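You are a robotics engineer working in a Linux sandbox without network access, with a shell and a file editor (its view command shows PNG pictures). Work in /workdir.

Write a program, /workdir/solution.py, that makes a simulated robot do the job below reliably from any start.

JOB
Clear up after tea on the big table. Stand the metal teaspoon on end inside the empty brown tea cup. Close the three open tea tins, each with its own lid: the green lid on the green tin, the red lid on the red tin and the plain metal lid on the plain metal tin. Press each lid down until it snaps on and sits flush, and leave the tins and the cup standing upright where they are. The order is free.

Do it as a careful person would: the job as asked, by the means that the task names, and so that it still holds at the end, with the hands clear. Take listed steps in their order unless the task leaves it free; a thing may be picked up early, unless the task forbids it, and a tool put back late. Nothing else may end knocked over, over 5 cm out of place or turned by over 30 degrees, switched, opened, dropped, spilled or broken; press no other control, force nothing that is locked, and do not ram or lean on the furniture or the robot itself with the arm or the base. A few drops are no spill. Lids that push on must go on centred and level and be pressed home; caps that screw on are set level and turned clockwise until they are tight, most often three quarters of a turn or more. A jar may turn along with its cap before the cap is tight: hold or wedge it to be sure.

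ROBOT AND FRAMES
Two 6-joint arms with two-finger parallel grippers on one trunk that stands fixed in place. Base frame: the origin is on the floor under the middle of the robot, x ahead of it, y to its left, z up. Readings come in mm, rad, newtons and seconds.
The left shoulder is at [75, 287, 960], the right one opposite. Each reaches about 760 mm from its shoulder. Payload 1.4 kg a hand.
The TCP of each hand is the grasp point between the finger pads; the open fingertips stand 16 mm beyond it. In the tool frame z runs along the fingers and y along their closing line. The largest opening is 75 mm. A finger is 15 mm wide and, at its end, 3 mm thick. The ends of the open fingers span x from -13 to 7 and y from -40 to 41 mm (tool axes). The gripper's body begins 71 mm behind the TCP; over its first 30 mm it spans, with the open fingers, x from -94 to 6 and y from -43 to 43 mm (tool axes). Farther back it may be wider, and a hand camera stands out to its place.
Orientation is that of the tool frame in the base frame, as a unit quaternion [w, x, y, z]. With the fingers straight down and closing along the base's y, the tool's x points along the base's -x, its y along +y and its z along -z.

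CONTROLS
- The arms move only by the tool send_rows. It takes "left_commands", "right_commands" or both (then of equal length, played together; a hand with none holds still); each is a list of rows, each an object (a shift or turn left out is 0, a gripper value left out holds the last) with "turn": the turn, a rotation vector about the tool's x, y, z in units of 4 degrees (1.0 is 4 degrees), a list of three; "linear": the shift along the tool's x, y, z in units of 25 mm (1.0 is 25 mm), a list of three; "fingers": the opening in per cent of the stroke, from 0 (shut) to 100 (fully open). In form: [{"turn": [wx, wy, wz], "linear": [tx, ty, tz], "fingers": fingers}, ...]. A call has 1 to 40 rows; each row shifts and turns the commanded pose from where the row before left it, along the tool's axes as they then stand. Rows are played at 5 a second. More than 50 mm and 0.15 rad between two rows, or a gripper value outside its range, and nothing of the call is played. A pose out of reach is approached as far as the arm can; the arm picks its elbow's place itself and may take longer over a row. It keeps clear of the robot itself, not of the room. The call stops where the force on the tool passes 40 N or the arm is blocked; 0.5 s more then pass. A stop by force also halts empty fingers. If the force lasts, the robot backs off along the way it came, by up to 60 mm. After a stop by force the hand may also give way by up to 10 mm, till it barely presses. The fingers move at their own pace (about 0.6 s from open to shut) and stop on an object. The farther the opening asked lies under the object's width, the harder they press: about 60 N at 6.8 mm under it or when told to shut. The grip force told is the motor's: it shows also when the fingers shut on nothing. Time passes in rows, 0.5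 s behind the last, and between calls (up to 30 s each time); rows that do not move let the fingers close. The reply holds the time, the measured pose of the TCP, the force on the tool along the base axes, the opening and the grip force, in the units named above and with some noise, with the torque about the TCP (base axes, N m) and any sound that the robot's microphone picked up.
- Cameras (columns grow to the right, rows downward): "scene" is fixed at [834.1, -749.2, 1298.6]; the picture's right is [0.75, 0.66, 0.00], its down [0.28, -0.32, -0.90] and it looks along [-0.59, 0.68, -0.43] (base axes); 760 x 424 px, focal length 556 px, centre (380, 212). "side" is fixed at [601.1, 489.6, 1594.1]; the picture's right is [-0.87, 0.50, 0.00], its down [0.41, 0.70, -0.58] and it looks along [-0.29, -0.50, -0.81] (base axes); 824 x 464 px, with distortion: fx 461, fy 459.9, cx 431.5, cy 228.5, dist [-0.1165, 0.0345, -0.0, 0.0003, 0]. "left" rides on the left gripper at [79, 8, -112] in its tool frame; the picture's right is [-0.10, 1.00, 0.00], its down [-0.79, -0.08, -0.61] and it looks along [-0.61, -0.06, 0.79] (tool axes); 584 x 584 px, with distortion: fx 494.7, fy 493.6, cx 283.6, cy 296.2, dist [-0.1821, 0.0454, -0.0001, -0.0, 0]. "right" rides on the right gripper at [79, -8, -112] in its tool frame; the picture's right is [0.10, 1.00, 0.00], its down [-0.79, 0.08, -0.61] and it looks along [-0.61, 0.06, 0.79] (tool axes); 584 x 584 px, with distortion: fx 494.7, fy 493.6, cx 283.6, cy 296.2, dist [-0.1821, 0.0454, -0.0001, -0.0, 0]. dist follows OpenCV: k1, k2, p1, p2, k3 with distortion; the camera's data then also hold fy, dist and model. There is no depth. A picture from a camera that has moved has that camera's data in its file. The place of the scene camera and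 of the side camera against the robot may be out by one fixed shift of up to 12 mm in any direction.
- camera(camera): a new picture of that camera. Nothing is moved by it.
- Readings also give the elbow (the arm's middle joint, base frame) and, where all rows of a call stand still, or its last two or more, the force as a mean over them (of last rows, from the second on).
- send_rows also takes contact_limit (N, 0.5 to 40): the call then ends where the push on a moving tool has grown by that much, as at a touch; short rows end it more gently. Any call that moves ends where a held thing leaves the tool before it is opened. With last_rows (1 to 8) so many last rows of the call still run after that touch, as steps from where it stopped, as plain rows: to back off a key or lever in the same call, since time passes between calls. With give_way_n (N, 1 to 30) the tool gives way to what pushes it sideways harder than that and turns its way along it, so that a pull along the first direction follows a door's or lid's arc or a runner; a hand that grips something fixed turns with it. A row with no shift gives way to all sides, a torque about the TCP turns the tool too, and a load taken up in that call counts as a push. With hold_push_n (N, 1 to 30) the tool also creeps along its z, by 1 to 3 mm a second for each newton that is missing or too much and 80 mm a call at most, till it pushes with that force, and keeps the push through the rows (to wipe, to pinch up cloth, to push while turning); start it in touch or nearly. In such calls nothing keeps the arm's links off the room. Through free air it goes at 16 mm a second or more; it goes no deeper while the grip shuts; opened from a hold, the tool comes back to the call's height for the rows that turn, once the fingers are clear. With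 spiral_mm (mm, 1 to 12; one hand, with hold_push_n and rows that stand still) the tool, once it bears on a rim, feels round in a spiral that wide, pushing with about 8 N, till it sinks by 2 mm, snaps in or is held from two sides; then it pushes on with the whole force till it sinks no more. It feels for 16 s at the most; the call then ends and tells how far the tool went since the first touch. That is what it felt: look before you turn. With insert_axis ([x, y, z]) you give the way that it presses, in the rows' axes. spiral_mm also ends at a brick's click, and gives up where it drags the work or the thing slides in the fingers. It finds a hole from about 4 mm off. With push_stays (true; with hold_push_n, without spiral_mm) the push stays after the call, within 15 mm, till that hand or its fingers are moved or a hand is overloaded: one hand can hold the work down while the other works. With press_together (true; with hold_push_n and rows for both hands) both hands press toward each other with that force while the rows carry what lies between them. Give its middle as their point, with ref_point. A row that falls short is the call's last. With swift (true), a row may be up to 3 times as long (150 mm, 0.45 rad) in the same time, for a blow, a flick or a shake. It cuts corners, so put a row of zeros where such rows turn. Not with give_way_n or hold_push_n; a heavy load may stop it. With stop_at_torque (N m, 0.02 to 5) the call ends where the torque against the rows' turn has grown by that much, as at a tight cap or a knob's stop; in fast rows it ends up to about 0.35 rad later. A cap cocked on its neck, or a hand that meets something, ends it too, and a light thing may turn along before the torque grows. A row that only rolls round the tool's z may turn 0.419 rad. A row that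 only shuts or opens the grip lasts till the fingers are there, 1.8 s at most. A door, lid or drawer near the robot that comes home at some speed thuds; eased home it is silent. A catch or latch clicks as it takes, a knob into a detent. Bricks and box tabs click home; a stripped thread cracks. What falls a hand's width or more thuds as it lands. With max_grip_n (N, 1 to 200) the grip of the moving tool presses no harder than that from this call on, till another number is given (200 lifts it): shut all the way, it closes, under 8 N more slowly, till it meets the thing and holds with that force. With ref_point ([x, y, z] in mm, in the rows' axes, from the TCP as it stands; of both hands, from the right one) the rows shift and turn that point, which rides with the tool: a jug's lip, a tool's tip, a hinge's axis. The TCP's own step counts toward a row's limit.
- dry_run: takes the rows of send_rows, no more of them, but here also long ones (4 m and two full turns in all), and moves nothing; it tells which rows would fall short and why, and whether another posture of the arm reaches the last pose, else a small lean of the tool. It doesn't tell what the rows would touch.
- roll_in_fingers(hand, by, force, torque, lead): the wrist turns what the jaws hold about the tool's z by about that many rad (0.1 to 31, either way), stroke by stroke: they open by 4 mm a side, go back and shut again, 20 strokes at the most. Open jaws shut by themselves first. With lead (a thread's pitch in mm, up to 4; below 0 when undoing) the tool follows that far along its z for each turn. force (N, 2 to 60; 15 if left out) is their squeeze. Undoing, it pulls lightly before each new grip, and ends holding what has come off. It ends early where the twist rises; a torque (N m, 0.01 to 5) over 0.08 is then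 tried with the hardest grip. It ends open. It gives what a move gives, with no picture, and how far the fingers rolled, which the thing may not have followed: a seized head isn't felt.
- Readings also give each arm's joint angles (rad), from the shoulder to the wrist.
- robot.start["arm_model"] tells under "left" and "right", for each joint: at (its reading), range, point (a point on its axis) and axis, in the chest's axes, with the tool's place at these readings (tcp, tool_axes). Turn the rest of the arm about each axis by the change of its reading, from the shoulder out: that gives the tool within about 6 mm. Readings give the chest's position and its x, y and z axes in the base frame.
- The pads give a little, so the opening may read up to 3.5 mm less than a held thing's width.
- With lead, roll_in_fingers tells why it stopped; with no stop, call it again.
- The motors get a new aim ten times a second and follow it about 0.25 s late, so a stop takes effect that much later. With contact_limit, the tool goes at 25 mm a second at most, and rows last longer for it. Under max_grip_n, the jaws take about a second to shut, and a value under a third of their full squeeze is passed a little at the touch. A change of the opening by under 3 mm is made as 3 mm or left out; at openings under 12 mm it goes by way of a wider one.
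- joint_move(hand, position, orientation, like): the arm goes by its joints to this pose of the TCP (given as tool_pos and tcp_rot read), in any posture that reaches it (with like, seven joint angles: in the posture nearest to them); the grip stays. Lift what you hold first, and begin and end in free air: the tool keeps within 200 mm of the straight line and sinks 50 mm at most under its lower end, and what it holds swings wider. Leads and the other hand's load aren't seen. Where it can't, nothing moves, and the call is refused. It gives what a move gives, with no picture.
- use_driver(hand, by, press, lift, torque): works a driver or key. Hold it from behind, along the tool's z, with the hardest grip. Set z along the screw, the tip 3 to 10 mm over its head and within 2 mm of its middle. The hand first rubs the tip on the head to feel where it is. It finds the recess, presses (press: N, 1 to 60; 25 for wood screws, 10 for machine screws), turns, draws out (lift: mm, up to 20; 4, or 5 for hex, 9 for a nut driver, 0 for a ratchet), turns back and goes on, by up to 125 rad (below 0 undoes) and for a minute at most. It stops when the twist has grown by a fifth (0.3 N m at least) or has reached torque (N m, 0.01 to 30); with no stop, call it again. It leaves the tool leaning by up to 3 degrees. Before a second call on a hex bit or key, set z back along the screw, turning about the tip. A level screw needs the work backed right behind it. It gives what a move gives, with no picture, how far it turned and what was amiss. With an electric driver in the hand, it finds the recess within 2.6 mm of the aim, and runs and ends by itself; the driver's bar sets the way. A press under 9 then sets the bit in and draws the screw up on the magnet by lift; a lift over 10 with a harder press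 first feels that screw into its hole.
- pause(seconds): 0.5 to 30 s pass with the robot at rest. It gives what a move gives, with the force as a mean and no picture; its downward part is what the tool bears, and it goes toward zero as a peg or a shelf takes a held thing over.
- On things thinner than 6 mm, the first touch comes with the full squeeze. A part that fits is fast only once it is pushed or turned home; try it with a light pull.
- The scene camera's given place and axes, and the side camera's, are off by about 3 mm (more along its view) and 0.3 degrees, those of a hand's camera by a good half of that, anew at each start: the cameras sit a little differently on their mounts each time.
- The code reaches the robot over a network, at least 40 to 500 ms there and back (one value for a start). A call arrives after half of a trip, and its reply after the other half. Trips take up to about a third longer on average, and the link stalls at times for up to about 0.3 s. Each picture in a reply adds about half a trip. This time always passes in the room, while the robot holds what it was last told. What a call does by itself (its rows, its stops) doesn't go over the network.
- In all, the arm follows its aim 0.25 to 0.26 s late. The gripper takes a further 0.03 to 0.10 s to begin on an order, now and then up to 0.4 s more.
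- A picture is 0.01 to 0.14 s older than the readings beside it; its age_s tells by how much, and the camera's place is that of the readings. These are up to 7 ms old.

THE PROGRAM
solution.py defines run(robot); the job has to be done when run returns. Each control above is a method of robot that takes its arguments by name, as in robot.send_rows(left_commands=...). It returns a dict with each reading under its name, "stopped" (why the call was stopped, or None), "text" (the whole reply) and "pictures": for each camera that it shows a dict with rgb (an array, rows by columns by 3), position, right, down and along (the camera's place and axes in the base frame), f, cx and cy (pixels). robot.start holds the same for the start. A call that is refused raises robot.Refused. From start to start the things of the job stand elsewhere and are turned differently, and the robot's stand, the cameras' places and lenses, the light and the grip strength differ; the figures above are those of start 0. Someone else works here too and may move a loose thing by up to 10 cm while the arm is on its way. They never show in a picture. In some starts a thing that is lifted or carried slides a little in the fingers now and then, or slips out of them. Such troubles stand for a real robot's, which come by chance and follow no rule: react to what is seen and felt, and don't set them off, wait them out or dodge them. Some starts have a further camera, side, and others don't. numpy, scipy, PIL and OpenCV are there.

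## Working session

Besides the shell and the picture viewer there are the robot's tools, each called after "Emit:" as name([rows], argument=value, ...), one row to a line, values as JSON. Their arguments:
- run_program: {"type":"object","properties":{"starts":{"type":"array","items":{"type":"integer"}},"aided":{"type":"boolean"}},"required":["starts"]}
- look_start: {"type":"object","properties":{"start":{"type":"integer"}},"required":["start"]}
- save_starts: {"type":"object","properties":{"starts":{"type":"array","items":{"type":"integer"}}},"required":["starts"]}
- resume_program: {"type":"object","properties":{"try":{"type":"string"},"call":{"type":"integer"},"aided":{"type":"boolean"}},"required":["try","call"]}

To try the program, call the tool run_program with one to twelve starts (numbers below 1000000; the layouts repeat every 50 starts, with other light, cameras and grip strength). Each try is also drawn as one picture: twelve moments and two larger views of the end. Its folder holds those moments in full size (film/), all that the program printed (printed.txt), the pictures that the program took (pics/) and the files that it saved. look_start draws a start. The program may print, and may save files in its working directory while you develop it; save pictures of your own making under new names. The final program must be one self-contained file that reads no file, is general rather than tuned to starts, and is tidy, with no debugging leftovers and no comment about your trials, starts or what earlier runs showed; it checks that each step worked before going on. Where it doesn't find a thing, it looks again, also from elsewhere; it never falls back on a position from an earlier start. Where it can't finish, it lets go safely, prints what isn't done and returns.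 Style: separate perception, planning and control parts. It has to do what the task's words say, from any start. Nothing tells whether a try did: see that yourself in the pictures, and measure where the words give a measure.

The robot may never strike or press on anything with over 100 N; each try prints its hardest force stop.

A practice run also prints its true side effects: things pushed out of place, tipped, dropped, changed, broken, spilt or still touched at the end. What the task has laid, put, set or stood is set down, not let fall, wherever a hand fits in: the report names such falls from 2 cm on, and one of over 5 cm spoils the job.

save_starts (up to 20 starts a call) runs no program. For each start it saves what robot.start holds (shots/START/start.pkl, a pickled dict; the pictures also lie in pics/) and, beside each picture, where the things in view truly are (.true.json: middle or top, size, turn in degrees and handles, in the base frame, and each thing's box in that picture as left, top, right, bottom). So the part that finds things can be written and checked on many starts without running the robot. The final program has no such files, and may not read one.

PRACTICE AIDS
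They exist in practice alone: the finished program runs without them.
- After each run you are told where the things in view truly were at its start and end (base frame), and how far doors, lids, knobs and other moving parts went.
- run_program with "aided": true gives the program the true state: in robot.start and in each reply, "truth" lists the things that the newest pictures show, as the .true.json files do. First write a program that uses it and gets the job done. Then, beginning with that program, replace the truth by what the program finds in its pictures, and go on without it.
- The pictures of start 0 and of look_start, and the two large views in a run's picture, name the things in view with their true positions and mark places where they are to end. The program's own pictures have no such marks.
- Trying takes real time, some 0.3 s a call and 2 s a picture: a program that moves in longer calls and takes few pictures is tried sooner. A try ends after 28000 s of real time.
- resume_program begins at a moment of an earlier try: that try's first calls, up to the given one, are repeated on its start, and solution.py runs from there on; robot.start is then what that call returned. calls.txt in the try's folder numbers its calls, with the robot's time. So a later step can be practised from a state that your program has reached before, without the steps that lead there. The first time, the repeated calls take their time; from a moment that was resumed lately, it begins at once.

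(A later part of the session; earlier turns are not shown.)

```bash
cd /workdir && cat dev/src/00_head.py dev/src/10_arm.py dev/src/20_view.py
```

```text
"""Clear up after tea: close three tins with their lids, stand the teaspoon in the brown cup.

Parts: geometry, the arm's model, perception, planning, control, and the job itself.
Lengths are in mm, angles in rad, positions in the base frame unless said otherwise.
"""
from contextlib import suppress
from dataclasses import dataclass
from itertools import combinations, product
from typing import NamedTuple

import cv2
import numpy as np
from scipy.ndimage import maximum_filter
from scipy.optimize import least_squares
from scipy.spatial.transform import Rotation

# ============================================================ geometry

UP = np.array([0.0, 0.0, 1.0])
DEG = np.pi / 180


def length(v):
    return np.linalg.norm(v, axis=-1)


def unit(v):
    return v / np.maximum(np.linalg.norm(v, axis=-1, keepdims=True), 1e-12)


def rot_x(a):
    c, s = np.cos(a), np.sin(a)
    return np.array([[1, 0, 0], [0, c, -s], [0, s, c]])


def rot_y(a):
    c, s = np.cos(a), np.sin(a)
    return np.array([[c, 0, s], [0, 1, 0], [-s, 0, c]])


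def rot_z(a):
    c, s = np.cos(a), np.sin(a)
    return np.array([[c, -s, 0], [s, c, 0], [0, 0, 1]])


def turn_by(vector):
    return Rotation.from_rotvec(vector).as_matrix()


def turn_of(matrix):
    return Rotation.from_matrix(matrix).as_rotvec()


def angle_between(a, b):
    return np.arctan2(length(np.cross(a, b)), a @ b)


def turn_between(a, b):
    """The shortest turn that takes direction a to direction b."""
    return turn_by(unit(np.cross(a, b)) * angle_between(a, b))


def heading(yaw):
    return np.array([np.cos(yaw), np.sin(yaw), 0.0])


def yaw_of(v):
    return np.arctan2(v[1], v[0])


def across(v, axis):
    """The part of v that lies square to a unit axis."""
    return v - (v @ axis)[..., None] * axis


def square_to(axis):
    """Two unit vectors square to an axis and to each other; for an upright one, y and -x."""
    first = unit(np.cross(axis, [1.0, 0.0, 0.0] if abs(axis[0]) < 0.8 else UP))
    return first, np.cross(axis, first)


def circle(axis, count):
    """Unit vectors evenly spread round an axis."""
    first, second = square_to(axis)
    angles = np.linspace(0, 2 * np.pi, count, endpoint=False)
    return np.outer(np.cos(angles), first) + np.outer(np.sin(angles), second)


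def hand_axes(yaw, pitch):
    """Tool axes with a level closing line; the fingers lean by pitch from straight down toward yaw."""
    return rot_z(yaw) @ rot_y(np.pi - pitch)


class Pose(NamedTuple):
    pos: np.ndarray
    axes: np.ndarray

    def apply(self, points):
        return self.pos + points @ self.axes.T

    def shifted(self, by):
        return Pose(self.pos + by, self.axes)

    def then(self, inner):
        """Where a pose lies that is given in this one's frame."""
        return Pose(self.apply(inner.pos), self.axes @ inner.axes)

    def inverse(self):
        return Pose(-self.pos @ self.axes, self.axes.T)


# ============================================================ the arm's model

class Kinematics:
    """Closed-form model of one arm as its motors read it, measured out of robot.start['arm_model']."""

    def __init__(self, model, chest):
        used = [0, 1, 3, 4, 5, 6]
        points = np.array(model["point"])[used] + chest
        axes = np.array(model["axis"])[used]
        tcp, tool = np.array(model["tcp"]) + chest, np.array(model["tool_axes"]).T
        wrist = points[4] + axes[4] * ((points[3] - points[4]) @ axes[4])
        self.foot = np.array([points[0, 0], points[0, 1], points[1, 2]])
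        self.crank = length(points[1, :2] - points[0, :2])
        self.upper = length(points[2] - points[1])
        self.fore = length(points[3] - points[2])
        self.neck = length(wrist - points[3])
        self.wrist_to_tcp = tool.T @ (tcp - wrist)
        self.home = self.inverse(Pose(tcp, tool))
        sign = np.sign(np.sum(self.frames(self.home)[1] * axes, axis=1))
        spans = np.array(model["range"])[used] - np.array(model["at"])[used, None]
        self.limits = np.sort(self.home[:, None] + sign[:, None] * spans, axis=1)

    def frames(self, q):
        """The pose of the TCP, the joints' axes, and points on them."""
        turn = rot_z(q[0])
        side = turn[:, 1]
        pitch = np.cumsum(q[1:4])
        link = [turn @ [np.sin(a), 0.0, np.cos(a)] for a in pitch]
        shoulder = self.foot + self.crank * turn[:, 0]
        elbow = shoulder + self.upper * link[0]
        knuckle = elbow + self.fore * link[1]
        wrist = knuckle + self.neck * link[2]
        hand = turn @ rot_y(pitch[2])
        tool = hand @ rot_x(q[4]) @ rot_z(q[5])
        axes = np.array([UP, side, side, side, hand[:, 0], tool[:, 2]])
        points = np.array([self.foot, shoulder, elbow, knuckle, wrist, wrist])
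        return Pose(wrist + tool @ self.wrist_to_tcp, tool), axes, points

    def pose(self, q):
        return self.frames(q)[0]

    def inverse(self, pose):
        """Joint angles for a pose; the elbow is straight where the pose is too far."""
        wrist = pose.apply(-self.wrist_to_tcp) - self.foot
        yaw = yaw_of(wrist)
        local = rot_z(-yaw) @ pose.axes
        pitch = np.arctan2(local[0, 2], local[2, 2]) % (2 * np.pi)
        swing = -np.arcsin(np.clip(local[1, 2], -1, 1))
        roll = yaw_of((rot_x(-swing) @ rot_y(-pitch) @ local)[:, 0])
        out = length(wrist[:2]) - self.crank - self.neck * np.sin(pitch)
        high = wrist[2] - self.neck * np.cos(pitch)
        cosine = (out ** 2 + high ** 2 - self.upper ** 2 - self.fore ** 2) / (2 * self.upper * self.fore)
        bend = np.arccos(np.clip(cosine, -1, 1))
        lift = np.arctan2(out, high) - np.arctan2(self.fore * np.sin(bend), self.upper + self.fore * np.cos(bend))
        return np.array([yaw, lift, bend, pitch - lift - bend, swing, roll])

    def room(self, q):
        """How far the joints are from the nearest limit, or from a straight elbow."""
        return min(np.min(q - self.limits[:, 0]), np.min(self.limits[:, 1] - q), q[2] - 0.25)

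    def allowed(self, q):
        """The nearest joint angles that keep within the limits, with the elbow bent."""
        short = max(0.2 - q[2], 0.0)
        return np.clip(q + short * np.array([0, -0.5, 1, -0.5, 0, 0]), self.limits[:, 0] + 0.01, self.limits[:, 1] - 0.01)

    def levers(self, q):
        """How the TCP moves with each joint, one row a joint."""
        pose, axes, points = self.frames(q)
        return np.cross(axes, pose.pos - points)


def read_pose(reply, side):
    w, x, y, z = reply[f"{side}_tcp_rot"]
    return Pose(np.array(reply[f"{side}_tool_pos"], float), Rotation.from_quat([x, y, z, w]).as_matrix())


def camera_pose(picture):
    u, _, vt = np.linalg.svd(np.array([picture["right"], picture["down"], picture["along"]], float).T)
    return Pose(np.array(picture["position"], float), u @ vt)


class ArmModel:
    """Where a hand truly is for given joint readings. The errors are learnt from the hand's pictures."""

    JOINT_DOUBT = np.array([0.5, 0.5, 0.5, 3.0, 3.0, 3.0]) * DEG
    PLACE_DOUBT = 5.0

    def __init__(self, start, side):
        self.side = side
        self.kinematics = Kinematics(start["arm_model"][side], np.array(start["chest position"]))
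        self.mount = read_pose(start, side).inverse().then(camera_pose(start["pictures"][side]))
        self.mount_error = np.zeros(3)
        self.errors = np.zeros(9)

    def pose(self, joints):
        return self.kinematics.pose(joints + self.errors[:6]).shifted(self.errors[6:])

    def joints(self, pose):
        return self.kinematics.inverse(pose.shifted(-self.errors[6:])) - self.errors[:6]

    def between(self, start, goal, part):
        """The pose that part of the way along: the TCP goes straight, the hand turns as the joints do."""
        first, last = self.joints(start), self.joints(goal)
        return Pose(start.pos + part * (goal.pos - start.pos), self.pose(first + part * (last - first)).axes)

    def joints_in(self, picture):
        """The joint readings at which the hand took a picture."""
        return self.kinematics.inverse(camera_pose(picture).then(self.mount.inverse()))

    def room(self, pose):
        """How freely a pose is reached, in rad of the joints; below zero, it is not."""
        joints = self.joints(pose)
        return min(self.kinematics.room(joints), self.kinematics.room(joints + self.errors[:6]),
                   0.03 + self.gap_to_trunk(self.kinematics.pose(joints)) / 100)

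    def gap_to_trunk(self, pose):
        """How much nearer the robot lets a hand come to the trunk's beam and to its own arm's foot."""
        tcp, camera, wrist = pose.apply(np.array([np.zeros(3), self.mount.pos, -self.kinematics.wrist_to_tcp])) \
            - self.kinematics.foot
        return min(max(camera[0] - 135, camera[2] + 75), max(tcp[0] - 175, tcp[2] + 60),
                   length(camera[:2]) - 100, max(length(wrist[:2]) - 195, wrist[2] - 60))

    def bearing(self, place):
        """The yaw of a place as seen from the arm's foot."""
        return yaw_of(place - self.kinematics.foot)

    def strain(self):
        """The errors as multiples of what is to be expected of them."""
        home = self.kinematics.home
        shift = self.pose(home).pos - self.kinematics.pose(home).pos
        return np.r_[self.errors[:6] / self.JOINT_DOUBT, shift / self.PLACE_DOUBT]


# ============================================================ perception: pictures

TABLE = 740.0
OPEN = 75.0

# Corners of a finger, of its carrier and of the gripper's body in the tool frame; the first two count y from the pad.
FINGER_HULL = np.array([[7, 0, 16], [-7, 0, 16], [7, 3.5, 16], [7, 9, -12], [-20, 0, -12], [7, 26, -56],
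                        [7, 26, -75], [7, 0, -75], [-60, 0, -75], [-60, 26, -75]], float)
CARRIER_HULL = np.array(list(product((-92, 7), (0, 26), (-58, -70))), float)
BODY_HULL = np.array(list(product((-95, 8), (-44, 44), (-68, -100))), float)


def gripper_hulls(opening):
    fingers = product((FINGER_HULL, CARRIER_HULL), (-1, 1))
    return [BODY_HULL] + [(hull + [0, opening / 2, 0]) * [1, side, 1] for hull, side in fingers]


class Picture:
    """One picture, with its camera's lens and place."""

    def __init__(self, picture):
        self.eye, self.axes = camera_pose(picture)
        self.focal = np.array([picture["f"], picture.get("fy", picture["f"])], float)
        self.middle = np.array([picture["cx"], picture["cy"]], float) - 0.5
        self.dist = np.array(picture.get("dist", np.zeros(5)), float)
        rgb = np.asarray(picture["rgb"])[..., :3].astype(np.float32) / 255
        self.lab = cv2.cvtColor(cv2.GaussianBlur(rgb, (0, 0), 0.7), cv2.COLOR_RGB2Lab)
        self.free = np.zeros(rgb.shape[:2], np.uint8)
        self.free[2:-2, 2:-2] = 1

    def cover(self, points, margin=5):
        """Mark what lies behind a convex body as hidden."""
        hull = cv2.convexHull(np.clip(self.project(points), -3000, 3000).astype(np.int32))
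        cv2.fillConvexPoly(self.free, hull, 0)
        cv2.polylines(self.free, [hull], True, 0, 2 * margin)

    def project(self, points):
        local = (points - self.eye) @ self.axes
        xy = local[..., :2] / np.maximum(local[..., 2:], 1.0)
        r2 = np.minimum(np.sum(xy ** 2, axis=-1, keepdims=True), 1.5)
        k1, k2, _, _, k3 = self.dist
        return xy * (1 + r2 * (k1 + r2 * (k2 + r2 * k3))) * self.focal + self.middle

    def colours(self, pixels):
        return resample(self.lab, pixels, cv2.INTER_LINEAR)

    def sees(self, pixels):
        return resample(self.free, pixels, cv2.INTER_NEAREST) > 0


class View(Picture):
    """A picture of a hand's camera, with the camera placed where the hand truly is."""

    def __init__(self, picture, model, opening):
        super().__init__(picture)
        self.model, self.joints = model, model.joints_in(picture)
        self.place()
        for hull in gripper_hulls(opening):
            self.cover(self.hand.apply(hull))

    def place(self):
        """Put the camera where the arm's model now says it was."""
        self.hand = self.model.pose(self.joints)
        self.eye, self.axes = self.hand.then(self.model.mount.shifted(self.model.mount_error))


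def resample(image, pixels, how):
    flat = pixels.reshape(-1, pixels.shape[-2], 2).astype(np.float32)
    values = cv2.remap(image, flat, None, how, borderMode=cv2.BORDER_REPLICATE)
    return values.reshape(pixels.shape[:-1] + image.shape[2:])


def centre_camera(model, views):
    """Correct the camera's place along the closing line, by where the dark open fingers show."""
    z = np.linspace(-10, 12, 12)
    inner = np.stack([np.interp(z, (-12, 16), (-20, -7)), np.interp(z, (-12, 12), (-1.1, 0.4)), z], axis=1)
    outer = np.stack([7 + 0 * z, np.interp(z, (-12, 12), (7.4, 3.2)), z], axis=1)
    shifts = np.multiply.outer(np.arange(-4, 4, 0.1), [0, 1, 0])
    contrast = np.zeros(len(shifts))
    for view, side, (edge, outward) in product(views, (-1, 1), ((inner, -1), (outer, 1))):
        for off in (-0.7, 0.7):
            line = (edge + [0, OPEN / 2 + off * outward, 0]) * [1, side, 1]
            light = view.colours(view.project(view.hand.apply(line + shifts[:, None])))[..., 0]
            contrast += np.sign(off) * light.mean(axis=1)
    model.mount_error -= shifts[np.argmax(cv2.blur(contrast[:, None], (1, 9)))]
    for view in views:
        view.place()
```

```bash
cd /workdir && cat dev/src/22_fit.py dev/src/24_find.py
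```

```text
# ============================================================ perception: shapes and their fit

@dataclass(frozen=True)
class Round:
    """A round thing, placed by the middle of its top. Its circles are (radius, depth below the top).

    Rims show all the way round from above, bands on the near side only; a wall joins two circles.
    Its colour is read on the circles of its skin.
    """
    height: float
    radius: float
    rims: tuple
    bands: tuple
    walls: tuple
    skin: tuple
    least_score: float = 0.68

    def outline(self, axes, toward):
        """The edges shown to an eye that lies at toward from it: points and their tangents."""
        axis = axes[:, 2]
        front = unit(across(toward, axis))
        side = np.cross(axis, front)
        above, away = toward @ axis, max(toward @ front, 1e-6)
        points, tangents = [], []
        for number, (radius, depth) in enumerate(self.rims + self.bands):
            if number < len(self.rims) and above + depth > 0.06 * away:
                angles = np.linspace(-np.pi, np.pi, 60, endpoint=False)
            else:
                angles = np.linspace(-0.88, 0.88, 24) * np.arccos(min(radius / away, 1.0))
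            out = np.outer(np.cos(angles), front) + np.outer(np.sin(angles), side)
            points.append(radius * out - depth * axis)
            tangents.append(np.cross(axis, out))
        for (r0, d0), (r1, d1) in self.walls:
            cosine = (r0 - (r1 - r0) / (d1 - d0) * (above + d0)) / away
            for sign in (-1, 1) if abs(cosine) < 1 else ():
                out = cosine * front + sign * np.sqrt(1 - cosine ** 2) * side
                line = np.linspace(r0 * out - d0 * axis, r1 * out - d1 * axis, max(4, int((d1 - d0) / 3.5)))
                points.append(line)
                tangents.append(np.tile(unit(line[1] - line[0]), (len(line), 1)))
        return np.vstack(points), np.vstack(tangents)

    def hull(self):
        ring = self.radius * circle(UP, 24)
        return np.vstack([ring, ring - self.height * UP])


def closed(tin, lid):
    """The shape of a tin with its lid pressed home."""
    def lowered(circles):
        return tuple((radius, depth + LID_RISE) for radius, depth in circles)

    return Round(tin.height + LID_RISE, lid.radius, lid.rims, lid.bands + lowered(tin.bands[2:]),
                 lid.walls + (lowered(tin.walls[-1]),), lowered(tin.skin))


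@dataclass(frozen=True)
class Teaspoon:
    """The spoon as it lies, placed by the point of the table under its middle; x runs toward the bowl."""
    end_height: float
    neck_height: float
    bowl_height: float

    END, NECK, BOWL, TIP = -70.0, 20.0, 47.5, 70.0

    def spine(self, x):
        """Points on the middle line of the handle."""
        return np.stack([x, 0 * x, np.interp(x, (self.END, self.NECK), (self.end_height, self.neck_height))], axis=-1)

    def lines(self, up_to=NECK):
        """The two sides of the handle, its end, and the bowl's rim."""
        x = np.linspace(self.END + 4, up_to, 24)
        half = np.outer(np.interp(x, (self.END, self.END + 22, self.NECK), (4.3, 4.3, 2.0)), [0, 1, 0])
        end = np.array([[self.END + 1, y, self.end_height] for y in (-1.5, 1.5)])
        angles = np.linspace(-2.7, 2.7, 30)
        bowl = np.stack([self.BOWL + (self.TIP - self.BOWL) * np.cos(angles),
                         14 * np.sin(angles) * (1 - 0.12 * np.cos(angles)), self.bowl_height + 0 * angles], axis=1)
        return [self.spine(x) + half, self.spine(x) - half, end, bowl]

    def outline(self, axes, toward):
        lines = [line @ axes.T for line in self.lines()]
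        return np.vstack(lines), np.vstack([unit(np.gradient(line, axis=0)) for line in lines])

    def hull(self):
        return self.outline(np.eye(3), UP)[0][::3]

    def surround(self):
        """Points on the table about a centimetre outside the outline."""
        x = np.linspace(self.END, self.TIP, 15)
        half = np.interp(x, (self.END, self.NECK, self.BOWL, self.TIP), (13, 13, 24, 18))
        ends = list(product((self.END - 10, self.TIP + 12), (-5, 0, 5), [4]))
        return np.vstack([np.column_stack([x, side * half, 4 + 0 * x]) for side in (-1, 1)] + [ends])


class Handle(Teaspoon):
    """The part of the spoon that sticks out of a cup."""

    def lines(self, up_to=Teaspoon.END + 55):
        return super().lines(up_to)[:3]


CADDY_LID = Round(28.0, 37.4, rims=((36.75, 0.2),), bands=((37.4, 27.0),), walls=(((37.4, 3.0), (37.4, 26.0)),),
                  skin=((10, 0), (20, 0), (30, 0), (37, 8), (37, 18)), least_score=0.75)
METAL_LID = Round(28.0, 36.5, rims=((35.5, 0.2),), bands=((36.5, 27.2),), walls=(((36.5, 3.0), (36.5, 26.0)),),
                  skin=((10, 0), (20, 0), (30, 0)))
CADDY = Round(109.0, 36.0, rims=((33.6, 0.2),), bands=((33.6, 23.2), (35.9, 24.1), (35.9, 26.1)),
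              walls=(((33.6, 3.0), (33.6, 20.0)), ((35.9, 31.0), (35.9, 102.0))),
              skin=((36, 31), (36, 40), (36, 50), (36, 60), (36, 68)))
METAL_TIN = Round(131.0, 36.0, rims=((32.6, 0.2),), bands=((32.7, 23.7), (35.8, 31.3), (35.8, 124.0)),
                  walls=(((32.7, 3.0), (32.7, 20.0)), ((35.8, 38.0), (35.8, 118.0))),
                  skin=((36, 40), (36, 55), (36, 70), (36, 85)))
CUP = Round(78.0, 34.0, rims=((33.8, 0.0), (29.6, 0.0)), bands=((33.5, 4.2), (33.5, 8.2)),
            walls=(((33.5, 12.0), (31.4, 52.0)),), skin=((10, 0), (20, 0), (32, 20), (31, 35)))
SPOON, UPTURNED_SPOON, HANDLE = Teaspoon(2.0, 13.0, 11.5), Teaspoon(22.0, 2.0, 3.5), Handle(2.0, 13.0, 11.5)
LID_RISE = 4.0


@dataclass
class Fix:
    """A fitted pose: how well the edges match, what part of them is in view, and the covariance."""
    pos: np.ndarray
    axes: np.ndarray
    score: float
    seen: float
    spread: np.ndarray

    @property
    def axis(self):
        return self.axes[:, 2]


def standing(pos, axis=UP):
    return Pose(pos, np.column_stack(square_to(axis) + (axis,)))


def edges_near(view, points, tangents, reach):
    """For each point: its pixel and normal, and the places and strengths of the edges along the normal."""
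    pixels = view.project(points)
    along = unit(view.project(points + 0.3 * tangents) - pixels)
    normals = along[:, ::-1] * [1, -1]
    steps = np.arange(-reach - 2, reach + 3)
    grid = (pixels[:, None, None] + np.linspace(-3, 3, 5)[:, None, None] * along[:, None, None]
            + steps[:, None] * normals[:, None, None])
    profile = view.colours(grid).mean(axis=1)
    slope = length(profile[:, 2:] - profile[:, :-2]) / 2
    free = view.sees(grid[:, 2])[:, 2:-2]
    before, here, after = slope[:, :-2], slope[:, 1:-1], slope[:, 2:]
    peak = (here > before) & (here >= after) & free
    places = steps[2:-2] + peak * 0.5 * (before - after) / np.minimum(before - 2 * here + after, -1e-6)
    return pixels, normals, places, peak * here ** 2 / (here ** 2 + 1.5 ** 2), free[:, reach]


def fit(view, shape, guess, slack, lean, spin=0.1 * DEG, reaches=(14, 8, 5, 3)):
    """Move a shape, by about slack, lean and spin at most, until its outline lies on the picture's edges."""
    prior = np.diag(np.r_[np.broadcast_to(slack, 3), lean, lean, spin] ** -2.0)
    change = np.zeros(6)
    for reach in reaches:
        pos = guess.pos + change[:3]
        points, tangents = shape.outline(guess.axes @ turn_by(change[3:]), view.eye - pos)
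        pixels, normals, places, strengths, free = edges_near(view, pos + points, tangents, reach)
        moves = list(np.eye(3)) + [np.cross(hinge, points) for hinge in guess.axes.T]
        slopes = np.stack([np.sum((view.project(pos + points + 0.01 * move) - pixels) * normals, axis=1) / 0.01
                           for move in moves], axis=1)
        step = np.zeros(6)
        for blur in np.geomspace(reach / 2, max(reach / 5, 0.7), 6):
            weights = strengths * np.exp(-0.5 * ((places - (slopes @ step)[:, None]) / blur) ** 2)
            weights /= (weights.sum(axis=1, keepdims=True) + 0.15) * 4 * max(blur, 1.0) ** 2
            normal = slopes.T @ (slopes * weights.sum(axis=1)[:, None]) + prior
            step = np.linalg.solve(normal, slopes.T @ (weights * places).sum(axis=1) - prior @ change)
        change += step
    hits = (strengths * np.exp(-0.5 * ((places - (slopes @ step)[:, None]) / 1.2) ** 2)).max(axis=1)
    return Fix(guess.pos + change[:3], guess.axes @ turn_by(change[3:]), hits[free].sum() / (free.sum() + 3),
               free.mean(), np.linalg.inv(normal))


# ============================================================ perception: finding things

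SEARCHED = (200.0, 720.0), (-560.0, 560.0)
MAP_STEP = 2.0
MAP_X, MAP_Y = np.mgrid[-24:25, -24:25] * MAP_STEP


def from_above(view, height):
    """The picture laid flat on a level plane: its points, their colours, and which of them are in view."""
    xs, ys = (np.arange(low, high, MAP_STEP) for low, high in SEARCHED)
    grid = np.stack(np.meshgrid(xs, ys, [height], indexing="ij"), axis=-1)[:, :, 0]
    pixels = view.project(grid)
    return grid, view.colours(pixels), view.sees(pixels)


def ring_kernel(radius, width):
    ring = np.exp(-0.5 * ((np.hypot(MAP_X, MAP_Y) - radius) / width) ** 2)
    return ring / ring.sum()


def peaks(response, least, count):
    """Where the highest peaks of a map lie, as indices."""
    found = zip(*np.nonzero((response == maximum_filter(response, 15)) & (response > least)))
    return sorted(found, key=lambda index: -response[index])[:count]


def hue_of(lab):
    return np.degrees(np.arctan2(lab[..., 2], lab[..., 1]))


def ring_places(view, shape):
    """Places where a ring of the size of a shape's top shows at the height of that top."""
    grid, lab, free = from_above(view, TABLE + shape.height)
    gx, gy = (cv2.Sobel(lab, cv2.CV_32F, *order) / 8 for order in ((0, 1), (1, 0)))
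    weight = cv2.erode(free.astype(np.float32), None) / (np.sum(gx ** 2 + gy ** 2, axis=-1) + 1.5 ** 2)
    lines = np.sum(gx ** 2 - gy ** 2, axis=-1) * weight, np.sum(2 * gx * gy, axis=-1) * weight
    twice = 2 * np.arctan2(MAP_Y, MAP_X)
    rings = [ring_kernel(scale * shape.rims[0][0], 1.5) for scale in (0.92, 1.0, 1.08)]
    response = np.max([cv2.filter2D(lines[0], -1, ring * np.cos(twice))
                       + cv2.filter2D(lines[1], -1, ring * np.sin(twice)) for ring in rings], axis=0)
    return [grid[peak] for peak in peaks(response, 0.25, 7)]


def skin_colours(view, shape, fix):
    """Lightness, chroma and hue (in degrees) of the parts of a fitted thing that tell its colour."""
    out = circle(fix.axis, 36)
    facing = out @ unit(across(view.eye - fix.pos, fix.axis)) > 0.4
    points = np.vstack([radius * out[facing | (depth == 0)] - depth * fix.axis for radius, depth in shape.skin])
    pixels = view.project(fix.pos + points)
    lab = view.colours(pixels)[view.sees(pixels)]
    return lab[:, 0], length(lab[:, 1:]), hue_of(lab)


def looks_like(name, view, shape, fix):
    """Whether a fitted thing has the colours of the thing of that name."""
    light, chroma, hue = skin_colours(view, shape, fix)
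    if len(light) < 12:
        return False
    green = np.mean((hue > 104) & (chroma > 14))
    red = np.mean((hue > 0) & (hue < 50) & (chroma > 28))
    most = 0.5 if name.endswith("lid") else 0.06
    if name.startswith("green"):
        return green > max(most, 3 * red)
    if name.startswith("red"):
        return red > max(most, 3 * green)
    if name == "cup":
        return np.median(light) < 32 and 25 < np.median(hue) < 80
    return np.median(light) > 20 and max(green, red) < 1.2 * most


def find_round_things(view, shapes):
    """Names and fixes of the named shapes that stand in a picture taken from well above them."""
    found = []
    for shape in dict.fromkeys(shapes.values()):
        for place in ring_places(view, shape):
            fix = fit(view, shape, standing(place), 25.0, 4 * DEG)
            if fix.score > shape.least_score and fix.seen > 0.45 and abs(fix.pos[2] - place[2]) < 35:
                found += [(name, fix) for name in shapes if shapes[name] is shape and looks_like(name, view, shape, fix)]
    return found


def best_fit(view, shape, guesses, *freedom):
    return max((fit(view, shape, guess, *freedom) for guess in guesses), key=lambda fix: fix.score)


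def find_spoons(view):
    """What may be the spoon lying on the table, as (evidence, fix): a grey blob and line with wood all round."""
    grid, lab, free = from_above(view, TABLE + SPOON.bowl_height)
    if free.sum() < 100:
        return []
    wood = max(np.percentile(lab[..., 2][free], 70), 8.0)
    wood_hue = np.median(hue_of(lab[free & (lab[..., 2] >= min(0.8 * wood, lab[..., 2][free].max()))]))

    def greyness(colours):
        return np.clip(1 - colours[..., 2] / wood, 0, 1)

    def handle_contrast(shape, places, turns):
        spine = shape.spine(np.linspace(SPOON.END + 5, SPOON.NECK - 5, 16))
        lanes = spine + np.array([[0, 0, 0], [0, -10, 0], [0, 10, 0]])[:, None]
        pixels = view.project(places[:, None] + np.einsum("tij,lpj->ltpi", turns, lanes))
        middle, left, right = greyness(view.colours(pixels))
        return np.mean(np.clip(middle - np.maximum(left, right), -0.1, 0.3) * view.sees(pixels[0]), axis=1)

    def wood_round(fix):
        pixels = view.project(fix.pos + SPOON.surround() @ fix.axes.T)
        colours = view.colours(pixels)[view.sees(pixels)]
        return np.sum((colours[:, 2] > 0.45 * wood) & (np.abs(hue_of(colours) - wood_hue) < 12)) / max(len(colours), 1)

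    grey = np.where(free, greyness(lab), 0.3).astype(np.float32)
    blobs = cv2.filter2D(grey, -1, ring_kernel(0, 7.0) - ring_kernel(29, 3.0))
    turns = np.array([rot_z(yaw) for yaw in np.arange(0, 360, 1.5) * DEG])
    found = []
    for peak, shape in product(peaks(blobs, 0.22, 16), (SPOON, UPTURNED_SPOON)):
        places = grid[peak] - turns @ [SPOON.BOWL, 0, SPOON.bowl_height]
        best = np.argmax(handle_contrast(shape, places, turns))
        guesses = [Pose(places[best] + turns[best] @ [x, 0, 0], turns[best]) for x in (-7, 0, 7)]
        fix = best_fit(view, shape, guesses, (8.0, 8.0, 1.0), 0.5 * DEG, 4 * DEG, (8, 5, 3, 3))
        if fix.seen > 0.75:
            contrast = blobs[peak] + handle_contrast(shape, fix.pos[None], fix.axes[None])[0]
            found.append((fix.score + wood_round(fix) + 0.6 * contrast - 0.04 * (shape is not SPOON), fix))
            fix.shape = shape  #D
    return found


def find_close_by(view, name, shape, top):
    """The fix of a standing thing that a close picture shows within some millimetres of top, or None."""
    guesses = [standing(top + [x, y, 0]) for x, y in product((-12, -4, 4, 12), repeat=2)]
    fix = best_fit(view, shape, guesses, (8.0, 8.0, 4.0), 1.5 * DEG)
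    return fix if fix.score > 0.5 and fix.seen > 0.3 and looks_like(name, view, shape, fix) else None


def find_spoon_close_by(view, spoon):
    """The fix of the spoon if a close picture shows it lying within some millimetres of that pose, or None."""
    guesses = [Pose(spoon.pos + spoon.axes @ [x, y, 0], spoon.axes) for x, y in product((-5, 5), (-8, -4, 0, 4, 8))]
    fixes = [best_fit(view, shape, guesses, (5.0, 5.0, 1.0), 0.5 * DEG, 2 * DEG) for shape in (SPOON, UPTURNED_SPOON)]
    fix = max(fixes, key=lambda fix: fix.score)
    note('  spoon close', fix.pos - spoon.pos, fix.score, fix.seen)  #D
    return fix if fix.score > 0.33 else None


def handle_shows(view, spoons):
    """Whether the spoon's handle is seen in about one of these poses."""
    note('  handle', best_fit(view, HANDLE, spoons, 3.0, 3 * DEG, 3 * DEG, (8, 5, 3, 3)).score)  #D
    return best_fit(view, HANDLE, spoons, 3.0, 3 * DEG, 3 * DEG, (8, 5, 3, 3)).score > 0.52


def cup_has_gone(before, after, rim):
    """Whether the light table shows in a fixed camera's later picture where the dark cup stood."""
    inside = np.vstack([radius * circle(UP, 12) - depth * UP for radius, depth in product((12, 24), (0, 15, 30, 45))])
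    pixels = before.project(rim + inside)
    change = after.colours(pixels) - before.colours(pixels)
    note('  cup change', np.mean((change[:, 0] > 12) & (change[:, 2] > 8) & before.sees(pixels)))  #D
    return np.mean((change[:, 0] > 12) & (change[:, 2] > 8) & before.sees(pixels)) > 0.08


def find_in_hand(view, shape, held):
    """The pose in the tool frame of a held lid, which may have slid or turned from held, or None."""
    guesses = [view.hand.then(Pose(held.pos + [x, 0, z], rot_y(turn * DEG) @ held.axes))
               for x, z, turn in product((-6, 0, 6), (-6, 0, 6), (-12, 0, 12))]
    fix = best_fit(view, shape, guesses, 5.0, 6 * DEG)
    return view.hand.inverse().then(fix) if fix.score > 0.5 else None
```

```bash
cd /workdir && cat dev/src/26_scene.py dev/src/30_plan.py
```

```text
# ============================================================ perception: the scene

class Sighting:
    """A standing thing as one picture shows it, kept in the camera's own frame."""

    def __init__(self, name, view, shape, fix):
        self.name, self.view, self.shape, self.seen, self.score = name, view, shape, fix.seen, fix.score
        self.top, self.axis = (fix.pos - view.eye) @ view.axes, fix.axis @ view.axes
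        range_doubt = np.r_[0.008 * (fix.pos - view.eye), 0.0, 0.0]
        spread = fix.spread[:5, :5] + np.outer(range_doubt, range_doubt) + np.diag([0.8] * 3 + [0.4 * DEG] * 2) ** 2
        self.whiten = np.linalg.inv(np.linalg.cholesky(spread[2:, 2:]))
        self.gain = spread[:2, 2:] @ np.linalg.inv(spread[2:, 2:])

    def measure(self):
        """Its top if it stands upright on the table, and by how many sigmas the picture says otherwise."""
        top, axis = self.view.eye + self.view.axes @ self.top, self.view.axes @ self.axis
        amiss = np.array([top[2] - TABLE - self.shape.height, axis[0], axis[1]])
        return np.append(top[:2] - self.gain @ amiss, TABLE + self.shape.height), self.whiten @ amiss

    def trust(self):
        return self.seen * (self.score - 0.45) / (1 + (length(self.measure()[1]) / 3) ** 2)


def softened(amiss, tolerance):
    """Rows of residuals, shrunk so that a row far beyond the tolerance hardly counts (Cauchy's loss)."""
    ratio = np.maximum(np.sum(amiss ** 2, axis=1, keepdims=True) / tolerance ** 2, 1e-9)
    return (amiss * np.sqrt(np.log1p(ratio) / ratio)).ravel()


def calibrate(models, sightings):
    """Find the arms' errors with which things stand upright on the table and stay put between pictures."""
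    sure = [s for s in sightings if s.seen > 0.55]
    views = {s.view for s in sure}
    pairs = []
    for late, sighting in enumerate(sure):
        pairs += [(early, late) for early in range(late) if sure[early].name == sighting.name][-2:]

    def residuals(errors, tolerance):
        for model, own in zip(models, errors.reshape(len(models), -1)):
            model.errors = own
        for view in views:
            view.place()
        tops, amiss = np.reshape([s.measure() for s in sure], (-1, 2, 3)).transpose(1, 0, 2)
        moved = np.reshape([tops[a] - tops[b] for a, b in pairs], (-1, 3))[:, :2] / 2.0
        return np.concatenate([model.strain() for model in models] + [softened(amiss, tolerance), softened(moved, tolerance)])

    errors = np.concatenate([model.errors for model in models])
    scale = np.tile([DEG] * 6 + [3.0] * 3, len(models))
    for tolerance in (8.0, 2.0):
        errors = least_squares(residuals, errors, x_scale=scale, ftol=1e-4, args=(tolerance,)).x
    residuals(errors, 2.0)
    for sighting in sightings:
        sighting.view.place()


class Scene:
    """What is known of the table: where the top of each round thing, and the spoon, were last seen."""

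    SPOON_EVIDENCE = 1.92

    def __init__(self, models):
        self.models = models
        self.shapes = {"green lid": CADDY_LID, "red lid": CADDY_LID, "metal lid": METAL_LID,
                       "green tin": CADDY, "red tin": CADDY, "metal tin": METAL_TIN, "cup": CUP}
        self.sightings = []
        self.places, self.trust = {}, {}
        self.spoon = None

    def take_in(self, views):
        """Learn from pictures taken from above; gives the names of the things found in them."""
        fresh = [Sighting(name, view, self.shapes[name], fix)
                 for view in views for name, fix in find_round_things(view, self.shapes)]
        found = self.add(fresh)
        for view in views:
            view.place()
        spoons = [(evidence - self.doubt(fix.pos), fix) for view in views for evidence, fix in find_spoons(view)]
        evidence, spoon = max(spoons, key=lambda entry: entry[0], default=(0.0, None))
        if evidence > self.SPOON_EVIDENCE:
            self.spoon = spoon
            found.add("spoon")
        return found

    def doubt(self, place):
        """What speaks against the spoon lying there: other things stand far back, and it is not moved far."""
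        far_back = place[0] > self.back() + 80
        far_off = self.spoon is not None and length(place - self.spoon.pos) > 130
        return 0.15 * far_back + 0.15 * far_off

    def add(self, fresh):
        """Calibrate anew and note where things stand; of two sightings at odds, the more trusted one counts."""
        self.sightings += fresh
        calibrate(self.models, self.sightings)
        found = set()
        for sighting in sorted(fresh, key=Sighting.trust, reverse=True):
            name, (top, amiss) = sighting.name, sighting.measure()
            too_far = length(top - self.places.get(name, top)) > 150
            rivals = [other for other, place in self.places.items() if other != name and length((place - top)[:2]) < 45]
            if name in found or length(amiss) > 5 or too_far or any(self.trust[r] > sighting.trust() for r in rivals):
                continue
            for rival in rivals:
                self.forget(rival)
            self.places[name], self.trust[name] = top, sighting.trust()
            found.add(name)
        return found

    def confirm(self, view, name):
        """The exact fix of a thing in a close picture, or None if it is not where it was."""
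        shape = self.shapes[name]
        fix = find_close_by(view, name, shape, self.places[name])
        if fix is None:
            return None
        sighting = Sighting(name, view, shape, fix)
        self.add([sighting])
        view.place()
        return fit(view, shape, standing(sighting.measure()[0]), (3.0, 3.0, 1.5), 0.5 * DEG, reaches=(8, 5, 3))

    def place_of(self, name):
        if name == "spoon":
            return self.spoon.pos if self.spoon else None
        return self.places.get(name)

    def forget(self, name):
        if name == "spoon":
            self.spoon = None
        self.places.pop(name, None)

    def put_together(self, lid, tin):
        self.shapes[tin] = closed(self.shapes[tin], self.shapes.pop(lid))
        self.places[tin] = self.places[tin] + LID_RISE * UP
        self.forget(lid)

    def back(self):
        """How far out the table is taken to hold nothing but the things of the job."""
        return np.median([top[0] for name, top in self.places.items() if not name.endswith("lid")] or SEARCHED[0])

    def spots_near(self, place, yaws, feet):
        """Poses near a place, nearest first, in which a thing's feet lie where things have been seen standing."""
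        seen = np.vstack([s.measure()[0] + 30 * circle(UP, 8) for s in self.sightings if length(s.measure()[1]) < 3])
        table = cv2.convexHull(seen[:, :2].astype(np.float32))
        shifts = sorted(product(range(-120, 121, 30), range(-200, 201, 50), [0]), key=np.linalg.norm)
        for shift, yaw in product(shifts, yaws):
            pose = Pose(place + shift, rot_z(yaw))
            if all(cv2.pointPolygonTest(table, (x, y), False) > 0 for x, y, _ in pose.apply(feet)):
                yield pose

    def posts(self, *but):
        """The things as upright cylinders: rows of x, y, radius and the top's height."""
        rows = [(*top[:2], self.shapes[name].radius, top[2]) for name, top in self.places.items() if name not in but]
        if self.spoon and "spoon" not in but:
            rows += [(*(self.spoon.pos + x * self.spoon.axes[:, 0])[:2], radius, TABLE + 14)
                     for x, radius in ((-60, 10), (-40, 10), (-20, 10), (0, 10), (20, 10), (40, 15), (55, 15))]
        return np.array(rows).reshape(-1, 4)


# ============================================================ planning

CLEAR_HEIGHT = TABLE + 165.0
NO_LOAD = np.zeros((0, 3))
GRIP_DEPTH = 5.0
HANDLE_OPENING, BOWL_OPENING = 28.0, 50.0
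CUP_DEPTH = 69.0
CUP_ENTRY = CUP_DEPTH + 15.0
GOOD, FAIR, POOR = 16.0, 8.0, -12.0
CAMERA_HULL = np.array(list(product((-24, 24), (-24, 24), (2, -28))), float)
WRIST_HULL = np.array(list(product((-80, 0), (-36, 36), (-100, -200))), float)


def wire(hulls):
    """Points on all the lines between the corners of each of some convex bodies."""
    lines = [np.linspace(a, b, 2 + int(length(b - a) / 20)) for hull in hulls for a, b in combinations(hull, 2)]
    return np.unique(np.vstack(lines).round(), axis=0)


class LidPlan(NamedTuple):
    merit: float
    side: str
    yaw: float
    pitch: float


class SpoonGrip(NamedTuple):
    """A grip on the spoon at along, facing its bowl (1) or its handle's end (-1).

    The hand leans along the spoon by pitch and, in tight places, to the side by roll.
    """
    facing: int
    pitch: float
    along: float
    roll: float = 0.0

    @property
    def opening(self):
        return HANDLE_OPENING if self.along < SPOON.NECK else BOWL_OPENING

    @property
    def awkwardness(self):
        """The middle of the handle is the surest place to hold."""
        return np.interp(self.along, (-56, -42, -28, -10, 8, SPOON.BOWL), (7, 2, 0, 0, 2, 6)) + 12 * abs(self.roll)

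    @property
    def suits_cup(self):
        return self.facing > 0 and not self.roll and SPOON.TIP - self.along > CUP_DEPTH + 25

    def held(self):
        """The spoon's pose in the tool frame, if the fingertips were on the table as they shut."""
        axes = rot_x(self.roll) @ hand_axes(0.0 if self.facing > 0 else np.pi, self.pitch)
        tips = np.array(list(product((-7, 7), (-self.opening / 2, self.opening / 2), [16]))) @ axes.T
        pos = np.array([self.along - 11 * axes[0, 2], -11 * axes[1, 2], 0.5 - tips[:, 2].min()])
        return Pose(pos, axes).inverse()

    def load(self):
        return self.held().apply(SPOON.hull())

    def hand_for(self, spoon):
        return Pose(spoon.pos, spoon.axes).then(self.held().inverse())


class SpoonPlan(NamedTuple):
    """With lay_at, the spoon is only laid down there, to be taken anew."""
    merit: float
    side: str
    grip: SpoonGrip
    lay_at: Pose


def gap_to(posts, points):
    """The least distance from points to upright cylinders; below zero inside."""
    out = length(points[:, None, :2] - posts[:, :2]) - posts[:, 2]
    over = points[:, None, 2] - posts[:, 3]
    return np.min(np.where((out > 0) & (over > 0), np.hypot(out, over), np.maximum(out, over)), initial=np.inf)


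def lid_way(top, yaw, pitch):
    """Hand poses at a lid with its top there: to look at it, just behind it, and round it."""
    grasp = Pose(top - GRIP_DEPTH * UP, hand_axes(yaw, pitch))
    behind = grasp.shifted(-35 * heading(yaw))
    return behind.shifted(48 * UP), behind, grasp


def lid_in_hand(pitch):
    return lid_way(np.zeros(3), 0.0, pitch)[2].inverse().then(standing(np.zeros(3)))


def spoon_in_cup(rim, yaw, lean):
    """The spoon with its bowl on the cup's bottom and its handle leaning away from yaw, just off the rim."""
    axes = rot_z(yaw) @ rot_y(np.pi / 2 - lean)
    tip = rim - CUP_DEPTH * UP + max(CUP_DEPTH * np.tan(lean) - 19, 0.0) * heading(yaw)
    return Pose(tip - axes @ [SPOON.TIP, 0, SPOON.bowl_height], axes)


class Planner:
    """Chooses poses that one arm reaches and in which its hand keeps clear of the things on the table."""

    def __init__(self, model, scene):
        self.model, self.scene = model, scene
        self.failed_grips = []
        camera = model.mount.apply(CAMERA_HULL)
        stalk = np.vstack([camera[camera[:, 2] < model.mount.pos[2]], [[0, -20, -110], [0, 20, -110]]])
        self.hands = {opening: wire([WRIST_HULL, camera, stalk] + gripper_hulls(opening))
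                      for opening in (OPEN, HANDLE_OPENING, BOWL_OPENING)}

    def hover(self, pose, load=NO_LOAD):
        """A pose above the given one, drawn in if need be, with hand and load over everything on the table."""
        lowest = pose.apply(np.vstack([self.hands[OPEN], load]))[:, 2].min()
        above = pose.shifted(max(CLEAR_HEIGHT - lowest, 0.0) * UP)
        inward = -heading(self.model.bearing(pose.pos))
        choices = (above.shifted(back * inward) for back in range(0, 150, 20))
        return next((choice for choice in choices if self.model.room(choice) > 0.03), above)

    def viewpoint(self, point, yaw, height=345.0):
        """A reachable pose with the camera that high over the table and the point in its clear field, or None."""
        for pitch in np.arange(10, 45, 8) * DEG:
            axes = hand_axes(yaw, pitch)
            sight = axes @ rot_y(-20 * DEG) @ UP
            eye = point + sight * (TABLE + height - point[2]) / sight[2]
            pose = Pose(eye - axes @ self.model.mount.pos, axes)
            if self.model.room(pose) > 0.1:
                return pose
        return None

    def merit(self, way, target, place, opening=OPEN, load=NO_LOAD):
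        """How good it is to come down from above and go through the poses of way; -inf if out of reach.

        It counts the gap to other things and to the table, the joints' room, and how far the hand
        juts out behind the target, where things stand that are not known.
        """
        room = min(self.model.room(pose) for pose in way)
        if room < 0.03:
            return -np.inf
        above = self.hover(way[0], load)
        if self.model.room(above) < 0.03:
            return -np.inf
        way = [Pose(pos, above.axes) for pos in np.linspace(above.pos, way[0].pos, 4)[1:-1]] + list(way)
        hand = self.hands[opening]
        points = np.vstack([pose.apply(np.vstack([hand, load])) for pose in way])
        bulk = np.vstack([pose.apply(hand[hand[:, 2] < -35]) for pose in way])
        gap = min(gap_to(self.scene.posts(target), points), gap_to(self.scene.posts(), bulk), bulk[:, 2].min() - TABLE)
        return min(gap, 10 + 0.5 * (gap - 10), 18) + 30 * min(room, 0.2) - 0.3 * self.jut(points, place) - 6

    def jut(self, points, place):
        limit = max(place[0] + 45, self.scene.back())
        return np.max(points[points[:, 2] < TABLE + 200, 0], initial=limit) - limit

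    def approach(self, name, top, pitch, load=NO_LOAD):
        """The best (merit, yaw) for taking a lid whose top is there, or for bringing it there as a load."""
        bearing = self.model.bearing(top)
        far = 0.02 * (length(top - self.model.kinematics.foot) - 450)
        options = []
        for turn in np.arange(-100, 101, 10) * DEG:
            way = lid_way(top, bearing + turn, pitch)
            merit = self.merit(way[::2] if len(load) else way, name, top, load=load)
            options.append((merit - 7 * abs(turn) - far, bearing + turn))
        return max(options)

    def onto_tin(self, tin, pitch, load):
        return self.approach(tin, self.scene.places[tin] + LID_RISE * UP, pitch, load)

    def lay_lid(self, lid, top, pitch, load):
        """The top and the yaw for laying a lid down: where it lay or, if that is no longer clear, beside it."""
        options = []
        for place in [top] + [spot.pos for spot in self.scene.spots_near(top, [0.0], 20 * circle(UP, 4))][:20]:
            merit, yaw = self.approach(lid, place, pitch, load)
            options.append((merit, place, yaw))
            if merit > 0:
                break
        return max(options, key=lambda option: option[0])[1:]

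    def plan_lid(self, lid, tin):
        plans = []
        for pitch in np.array([30, 35, 25, 40, 20]) * DEG:
            taking, yaw = self.approach(lid, self.scene.places[lid], pitch)
            setting, _ = self.onto_tin(tin, pitch, lid_in_hand(pitch).apply(self.scene.shapes[lid].hull()))
            merit = 0.75 * min(taking, setting) + 0.25 * max(taking, setting) - 0.25 * abs(pitch / DEG - 30)
            plans.append(LidPlan(merit, self.model.side, yaw, pitch))
            if merit > GOOD:
                break
        return max(plans)

    def plan_press(self, tin):
        merit, yaw = self.approach(tin, self.scene.places[tin], 30 * DEG)
        return LidPlan(merit, self.model.side, yaw, 30 * DEG)

    def at_spoon(self, grip, spoon):
        """The merit of taking the spoon, or laying it down, in that pose with that grip."""
        merit = self.merit([grip.hand_for(spoon)], "spoon", self.scene.spoon.pos, grip.opening, grip.load())
        return merit - grip.awkwardness - 2 * self.failed_grips.count(grip)

    def low_way(self, grip, start, goal, place, rises=(0, 15, 35, 70)):
        """The lowest clear way that takes the spoon from start to over a goal near place; empty if there is none."""
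        body, posts = np.vstack([self.hands[grip.opening], grip.load()]), self.scene.posts("spoon")
        lows = [pose.apply(body)[:, 2].min() for pose in (start, goal)]
        farthest = np.maximum(self.scene.spoon.pos, place)
        for rise in rises:
            way = [pose.shifted((max(lows) + rise - low) * UP) for pose, low in zip((start, goal), lows)]
            if self.model.room(way[1]) > 0.03 and gap_to(posts, way[1].apply(body)) > 14:
                poses = [self.model.between(*way, part) for part in np.linspace(0.05, 1, 16)]
                points = np.vstack([pose.apply(body) for pose in poses])
                gap = min(gap_to(posts, points), points[:, 2].min() - TABLE)
                if gap > 14 and min(map(self.model.room, poses)) > 0.03 and self.jut(points, farthest) < 20:
                    return way
        return []

    def toward_cup(self, grip, start, in_cup):
        """A low way that brings the spoon level toward the cup and farther onto the table; may be empty."""
        def safety(spoon, rise=0):
            nearest_to_edge = spoon.apply(np.outer([0, 2 * SPOON.END], [1, 0, 0]))[:, 0].min()
            return nearest_to_edge - 0.1 * length(spoon.pos - in_cup.pos) - rise

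        def turned(place, more=0.0):
            """The spoon lying level, with the wrist rolled about as the cup needs it."""
            swing = self.model.bearing(place) - self.model.bearing(in_cup.pos)
            return Pose(np.append(place[:2], TABLE + 25), rot_z(yaw_of(in_cup.axes[:, 0]) + swing + more))

        shifts = product(range(-180, 61, 20), range(-320, 121, 40), [0])
        spoons = [turned(in_cup.pos + shift, more) for shift, more in product(shifts, (0, 20 * DEG, -20 * DEG))]
        as_it_is = min(safety(self.scene.spoon), safety(turned(self.scene.spoon.pos)))
        options = [(spoon, rise) for spoon, rise in product(spoons, (0, 25))
                   if safety(spoon, rise) > as_it_is and spoon.pos[0] > self.scene.spoon.pos[0] - 15]
        entry = grip.hand_for(in_cup).shifted(CUP_ENTRY * UP)
        for spoon, rise in sorted(options, key=lambda option: -safety(*option)):
            way = self.low_way(grip, start, grip.hand_for(spoon), in_cup.pos, [rise])
            if way and self.low_way(grip, way[1], entry, in_cup.pos):
                return way
        return []

    def into_cup(self, grip):
        """The best (merit, yaw, lean) for standing the spoon in the cup from that grip."""
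        rim, options = self.scene.places["cup"], []
        if self.viewpoint(rim, self.model.bearing(rim)) is None:
            return -np.inf, 0.0, 0.0
        for yaw, lean in product(np.arange(0, 360, 15) * DEG, np.array([12, 20, 26]) * DEG):
            hand = grip.hand_for(spoon_in_cup(rim, yaw, lean))
            merit = self.merit([hand.shifted(CUP_ENTRY * UP), hand], "cup", rim, grip.opening, grip.load())
            options.append((merit - 0.15 * abs(lean / DEG - 20) - 2 * abs(self.model.joints(hand)[5]), yaw, lean))
        return max(options)


def spoon_grips():
    pitches, places = np.arange(-16, 33, 8) * DEG, (-28.0, -42.0, -56.0, -10.0, 8.0, SPOON.BOWL)
    choices = [*product((1, -1), pitches, places),
               *product((1, -1), pitches[::2], places[3:], (-12 * DEG, 12 * DEG)),
               *product((1, -1), pitches[:5:2], places[3:], (-24 * DEG, 24 * DEG))]
    return [SpoonGrip(*choice) for choice in choices]


def plan_spoon(planners, scene):
    """How to take the spoon so that it can be stood in the cup, or else to lay it down more handily."""
    grips = list(product(planners, spoon_grips()))
    for_cup = [(planner.into_cup(grip)[0], planner, grip) for planner, grip in grips if grip.suits_cup]
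    for_cup = sorted((entry for entry in for_cup if entry[0] > 0), key=lambda entry: -entry[0])

    def direct(spoon):
        best = SpoonPlan(-np.inf, "", None, None)
        for merit, planner, grip in for_cup:
            if merit > best.merit:
                best = max(best, SpoonPlan(min(merit, planner.at_spoon(grip, spoon)), planner.model.side, grip, None),
                           key=lambda plan: plan.merit)
        return best

    best = direct(scene.spoon)
    takes = sorted(((planner.at_spoon(grip, scene.spoon), planner, grip) for planner, grip in grips),
                   key=lambda entry: -entry[0])[:8]
    ends = np.outer([SPOON.END, SPOON.BOWL], [1, 0, 0])
    for spoon in scene.spots_near(scene.spoon.pos, np.arange(0, 360, 30) * DEG, ends):
        if best.merit > FAIR:
            break
        later = direct(spoon).merit
        for merit, planner, grip in takes:
            if min(merit, later) - 3 > best.merit:
                merit = min(merit, later, planner.at_spoon(grip, spoon)) - 3
                best = max(best, SpoonPlan(merit, planner.model.side, grip, spoon), key=lambda plan: plan.merit)
    return best
```

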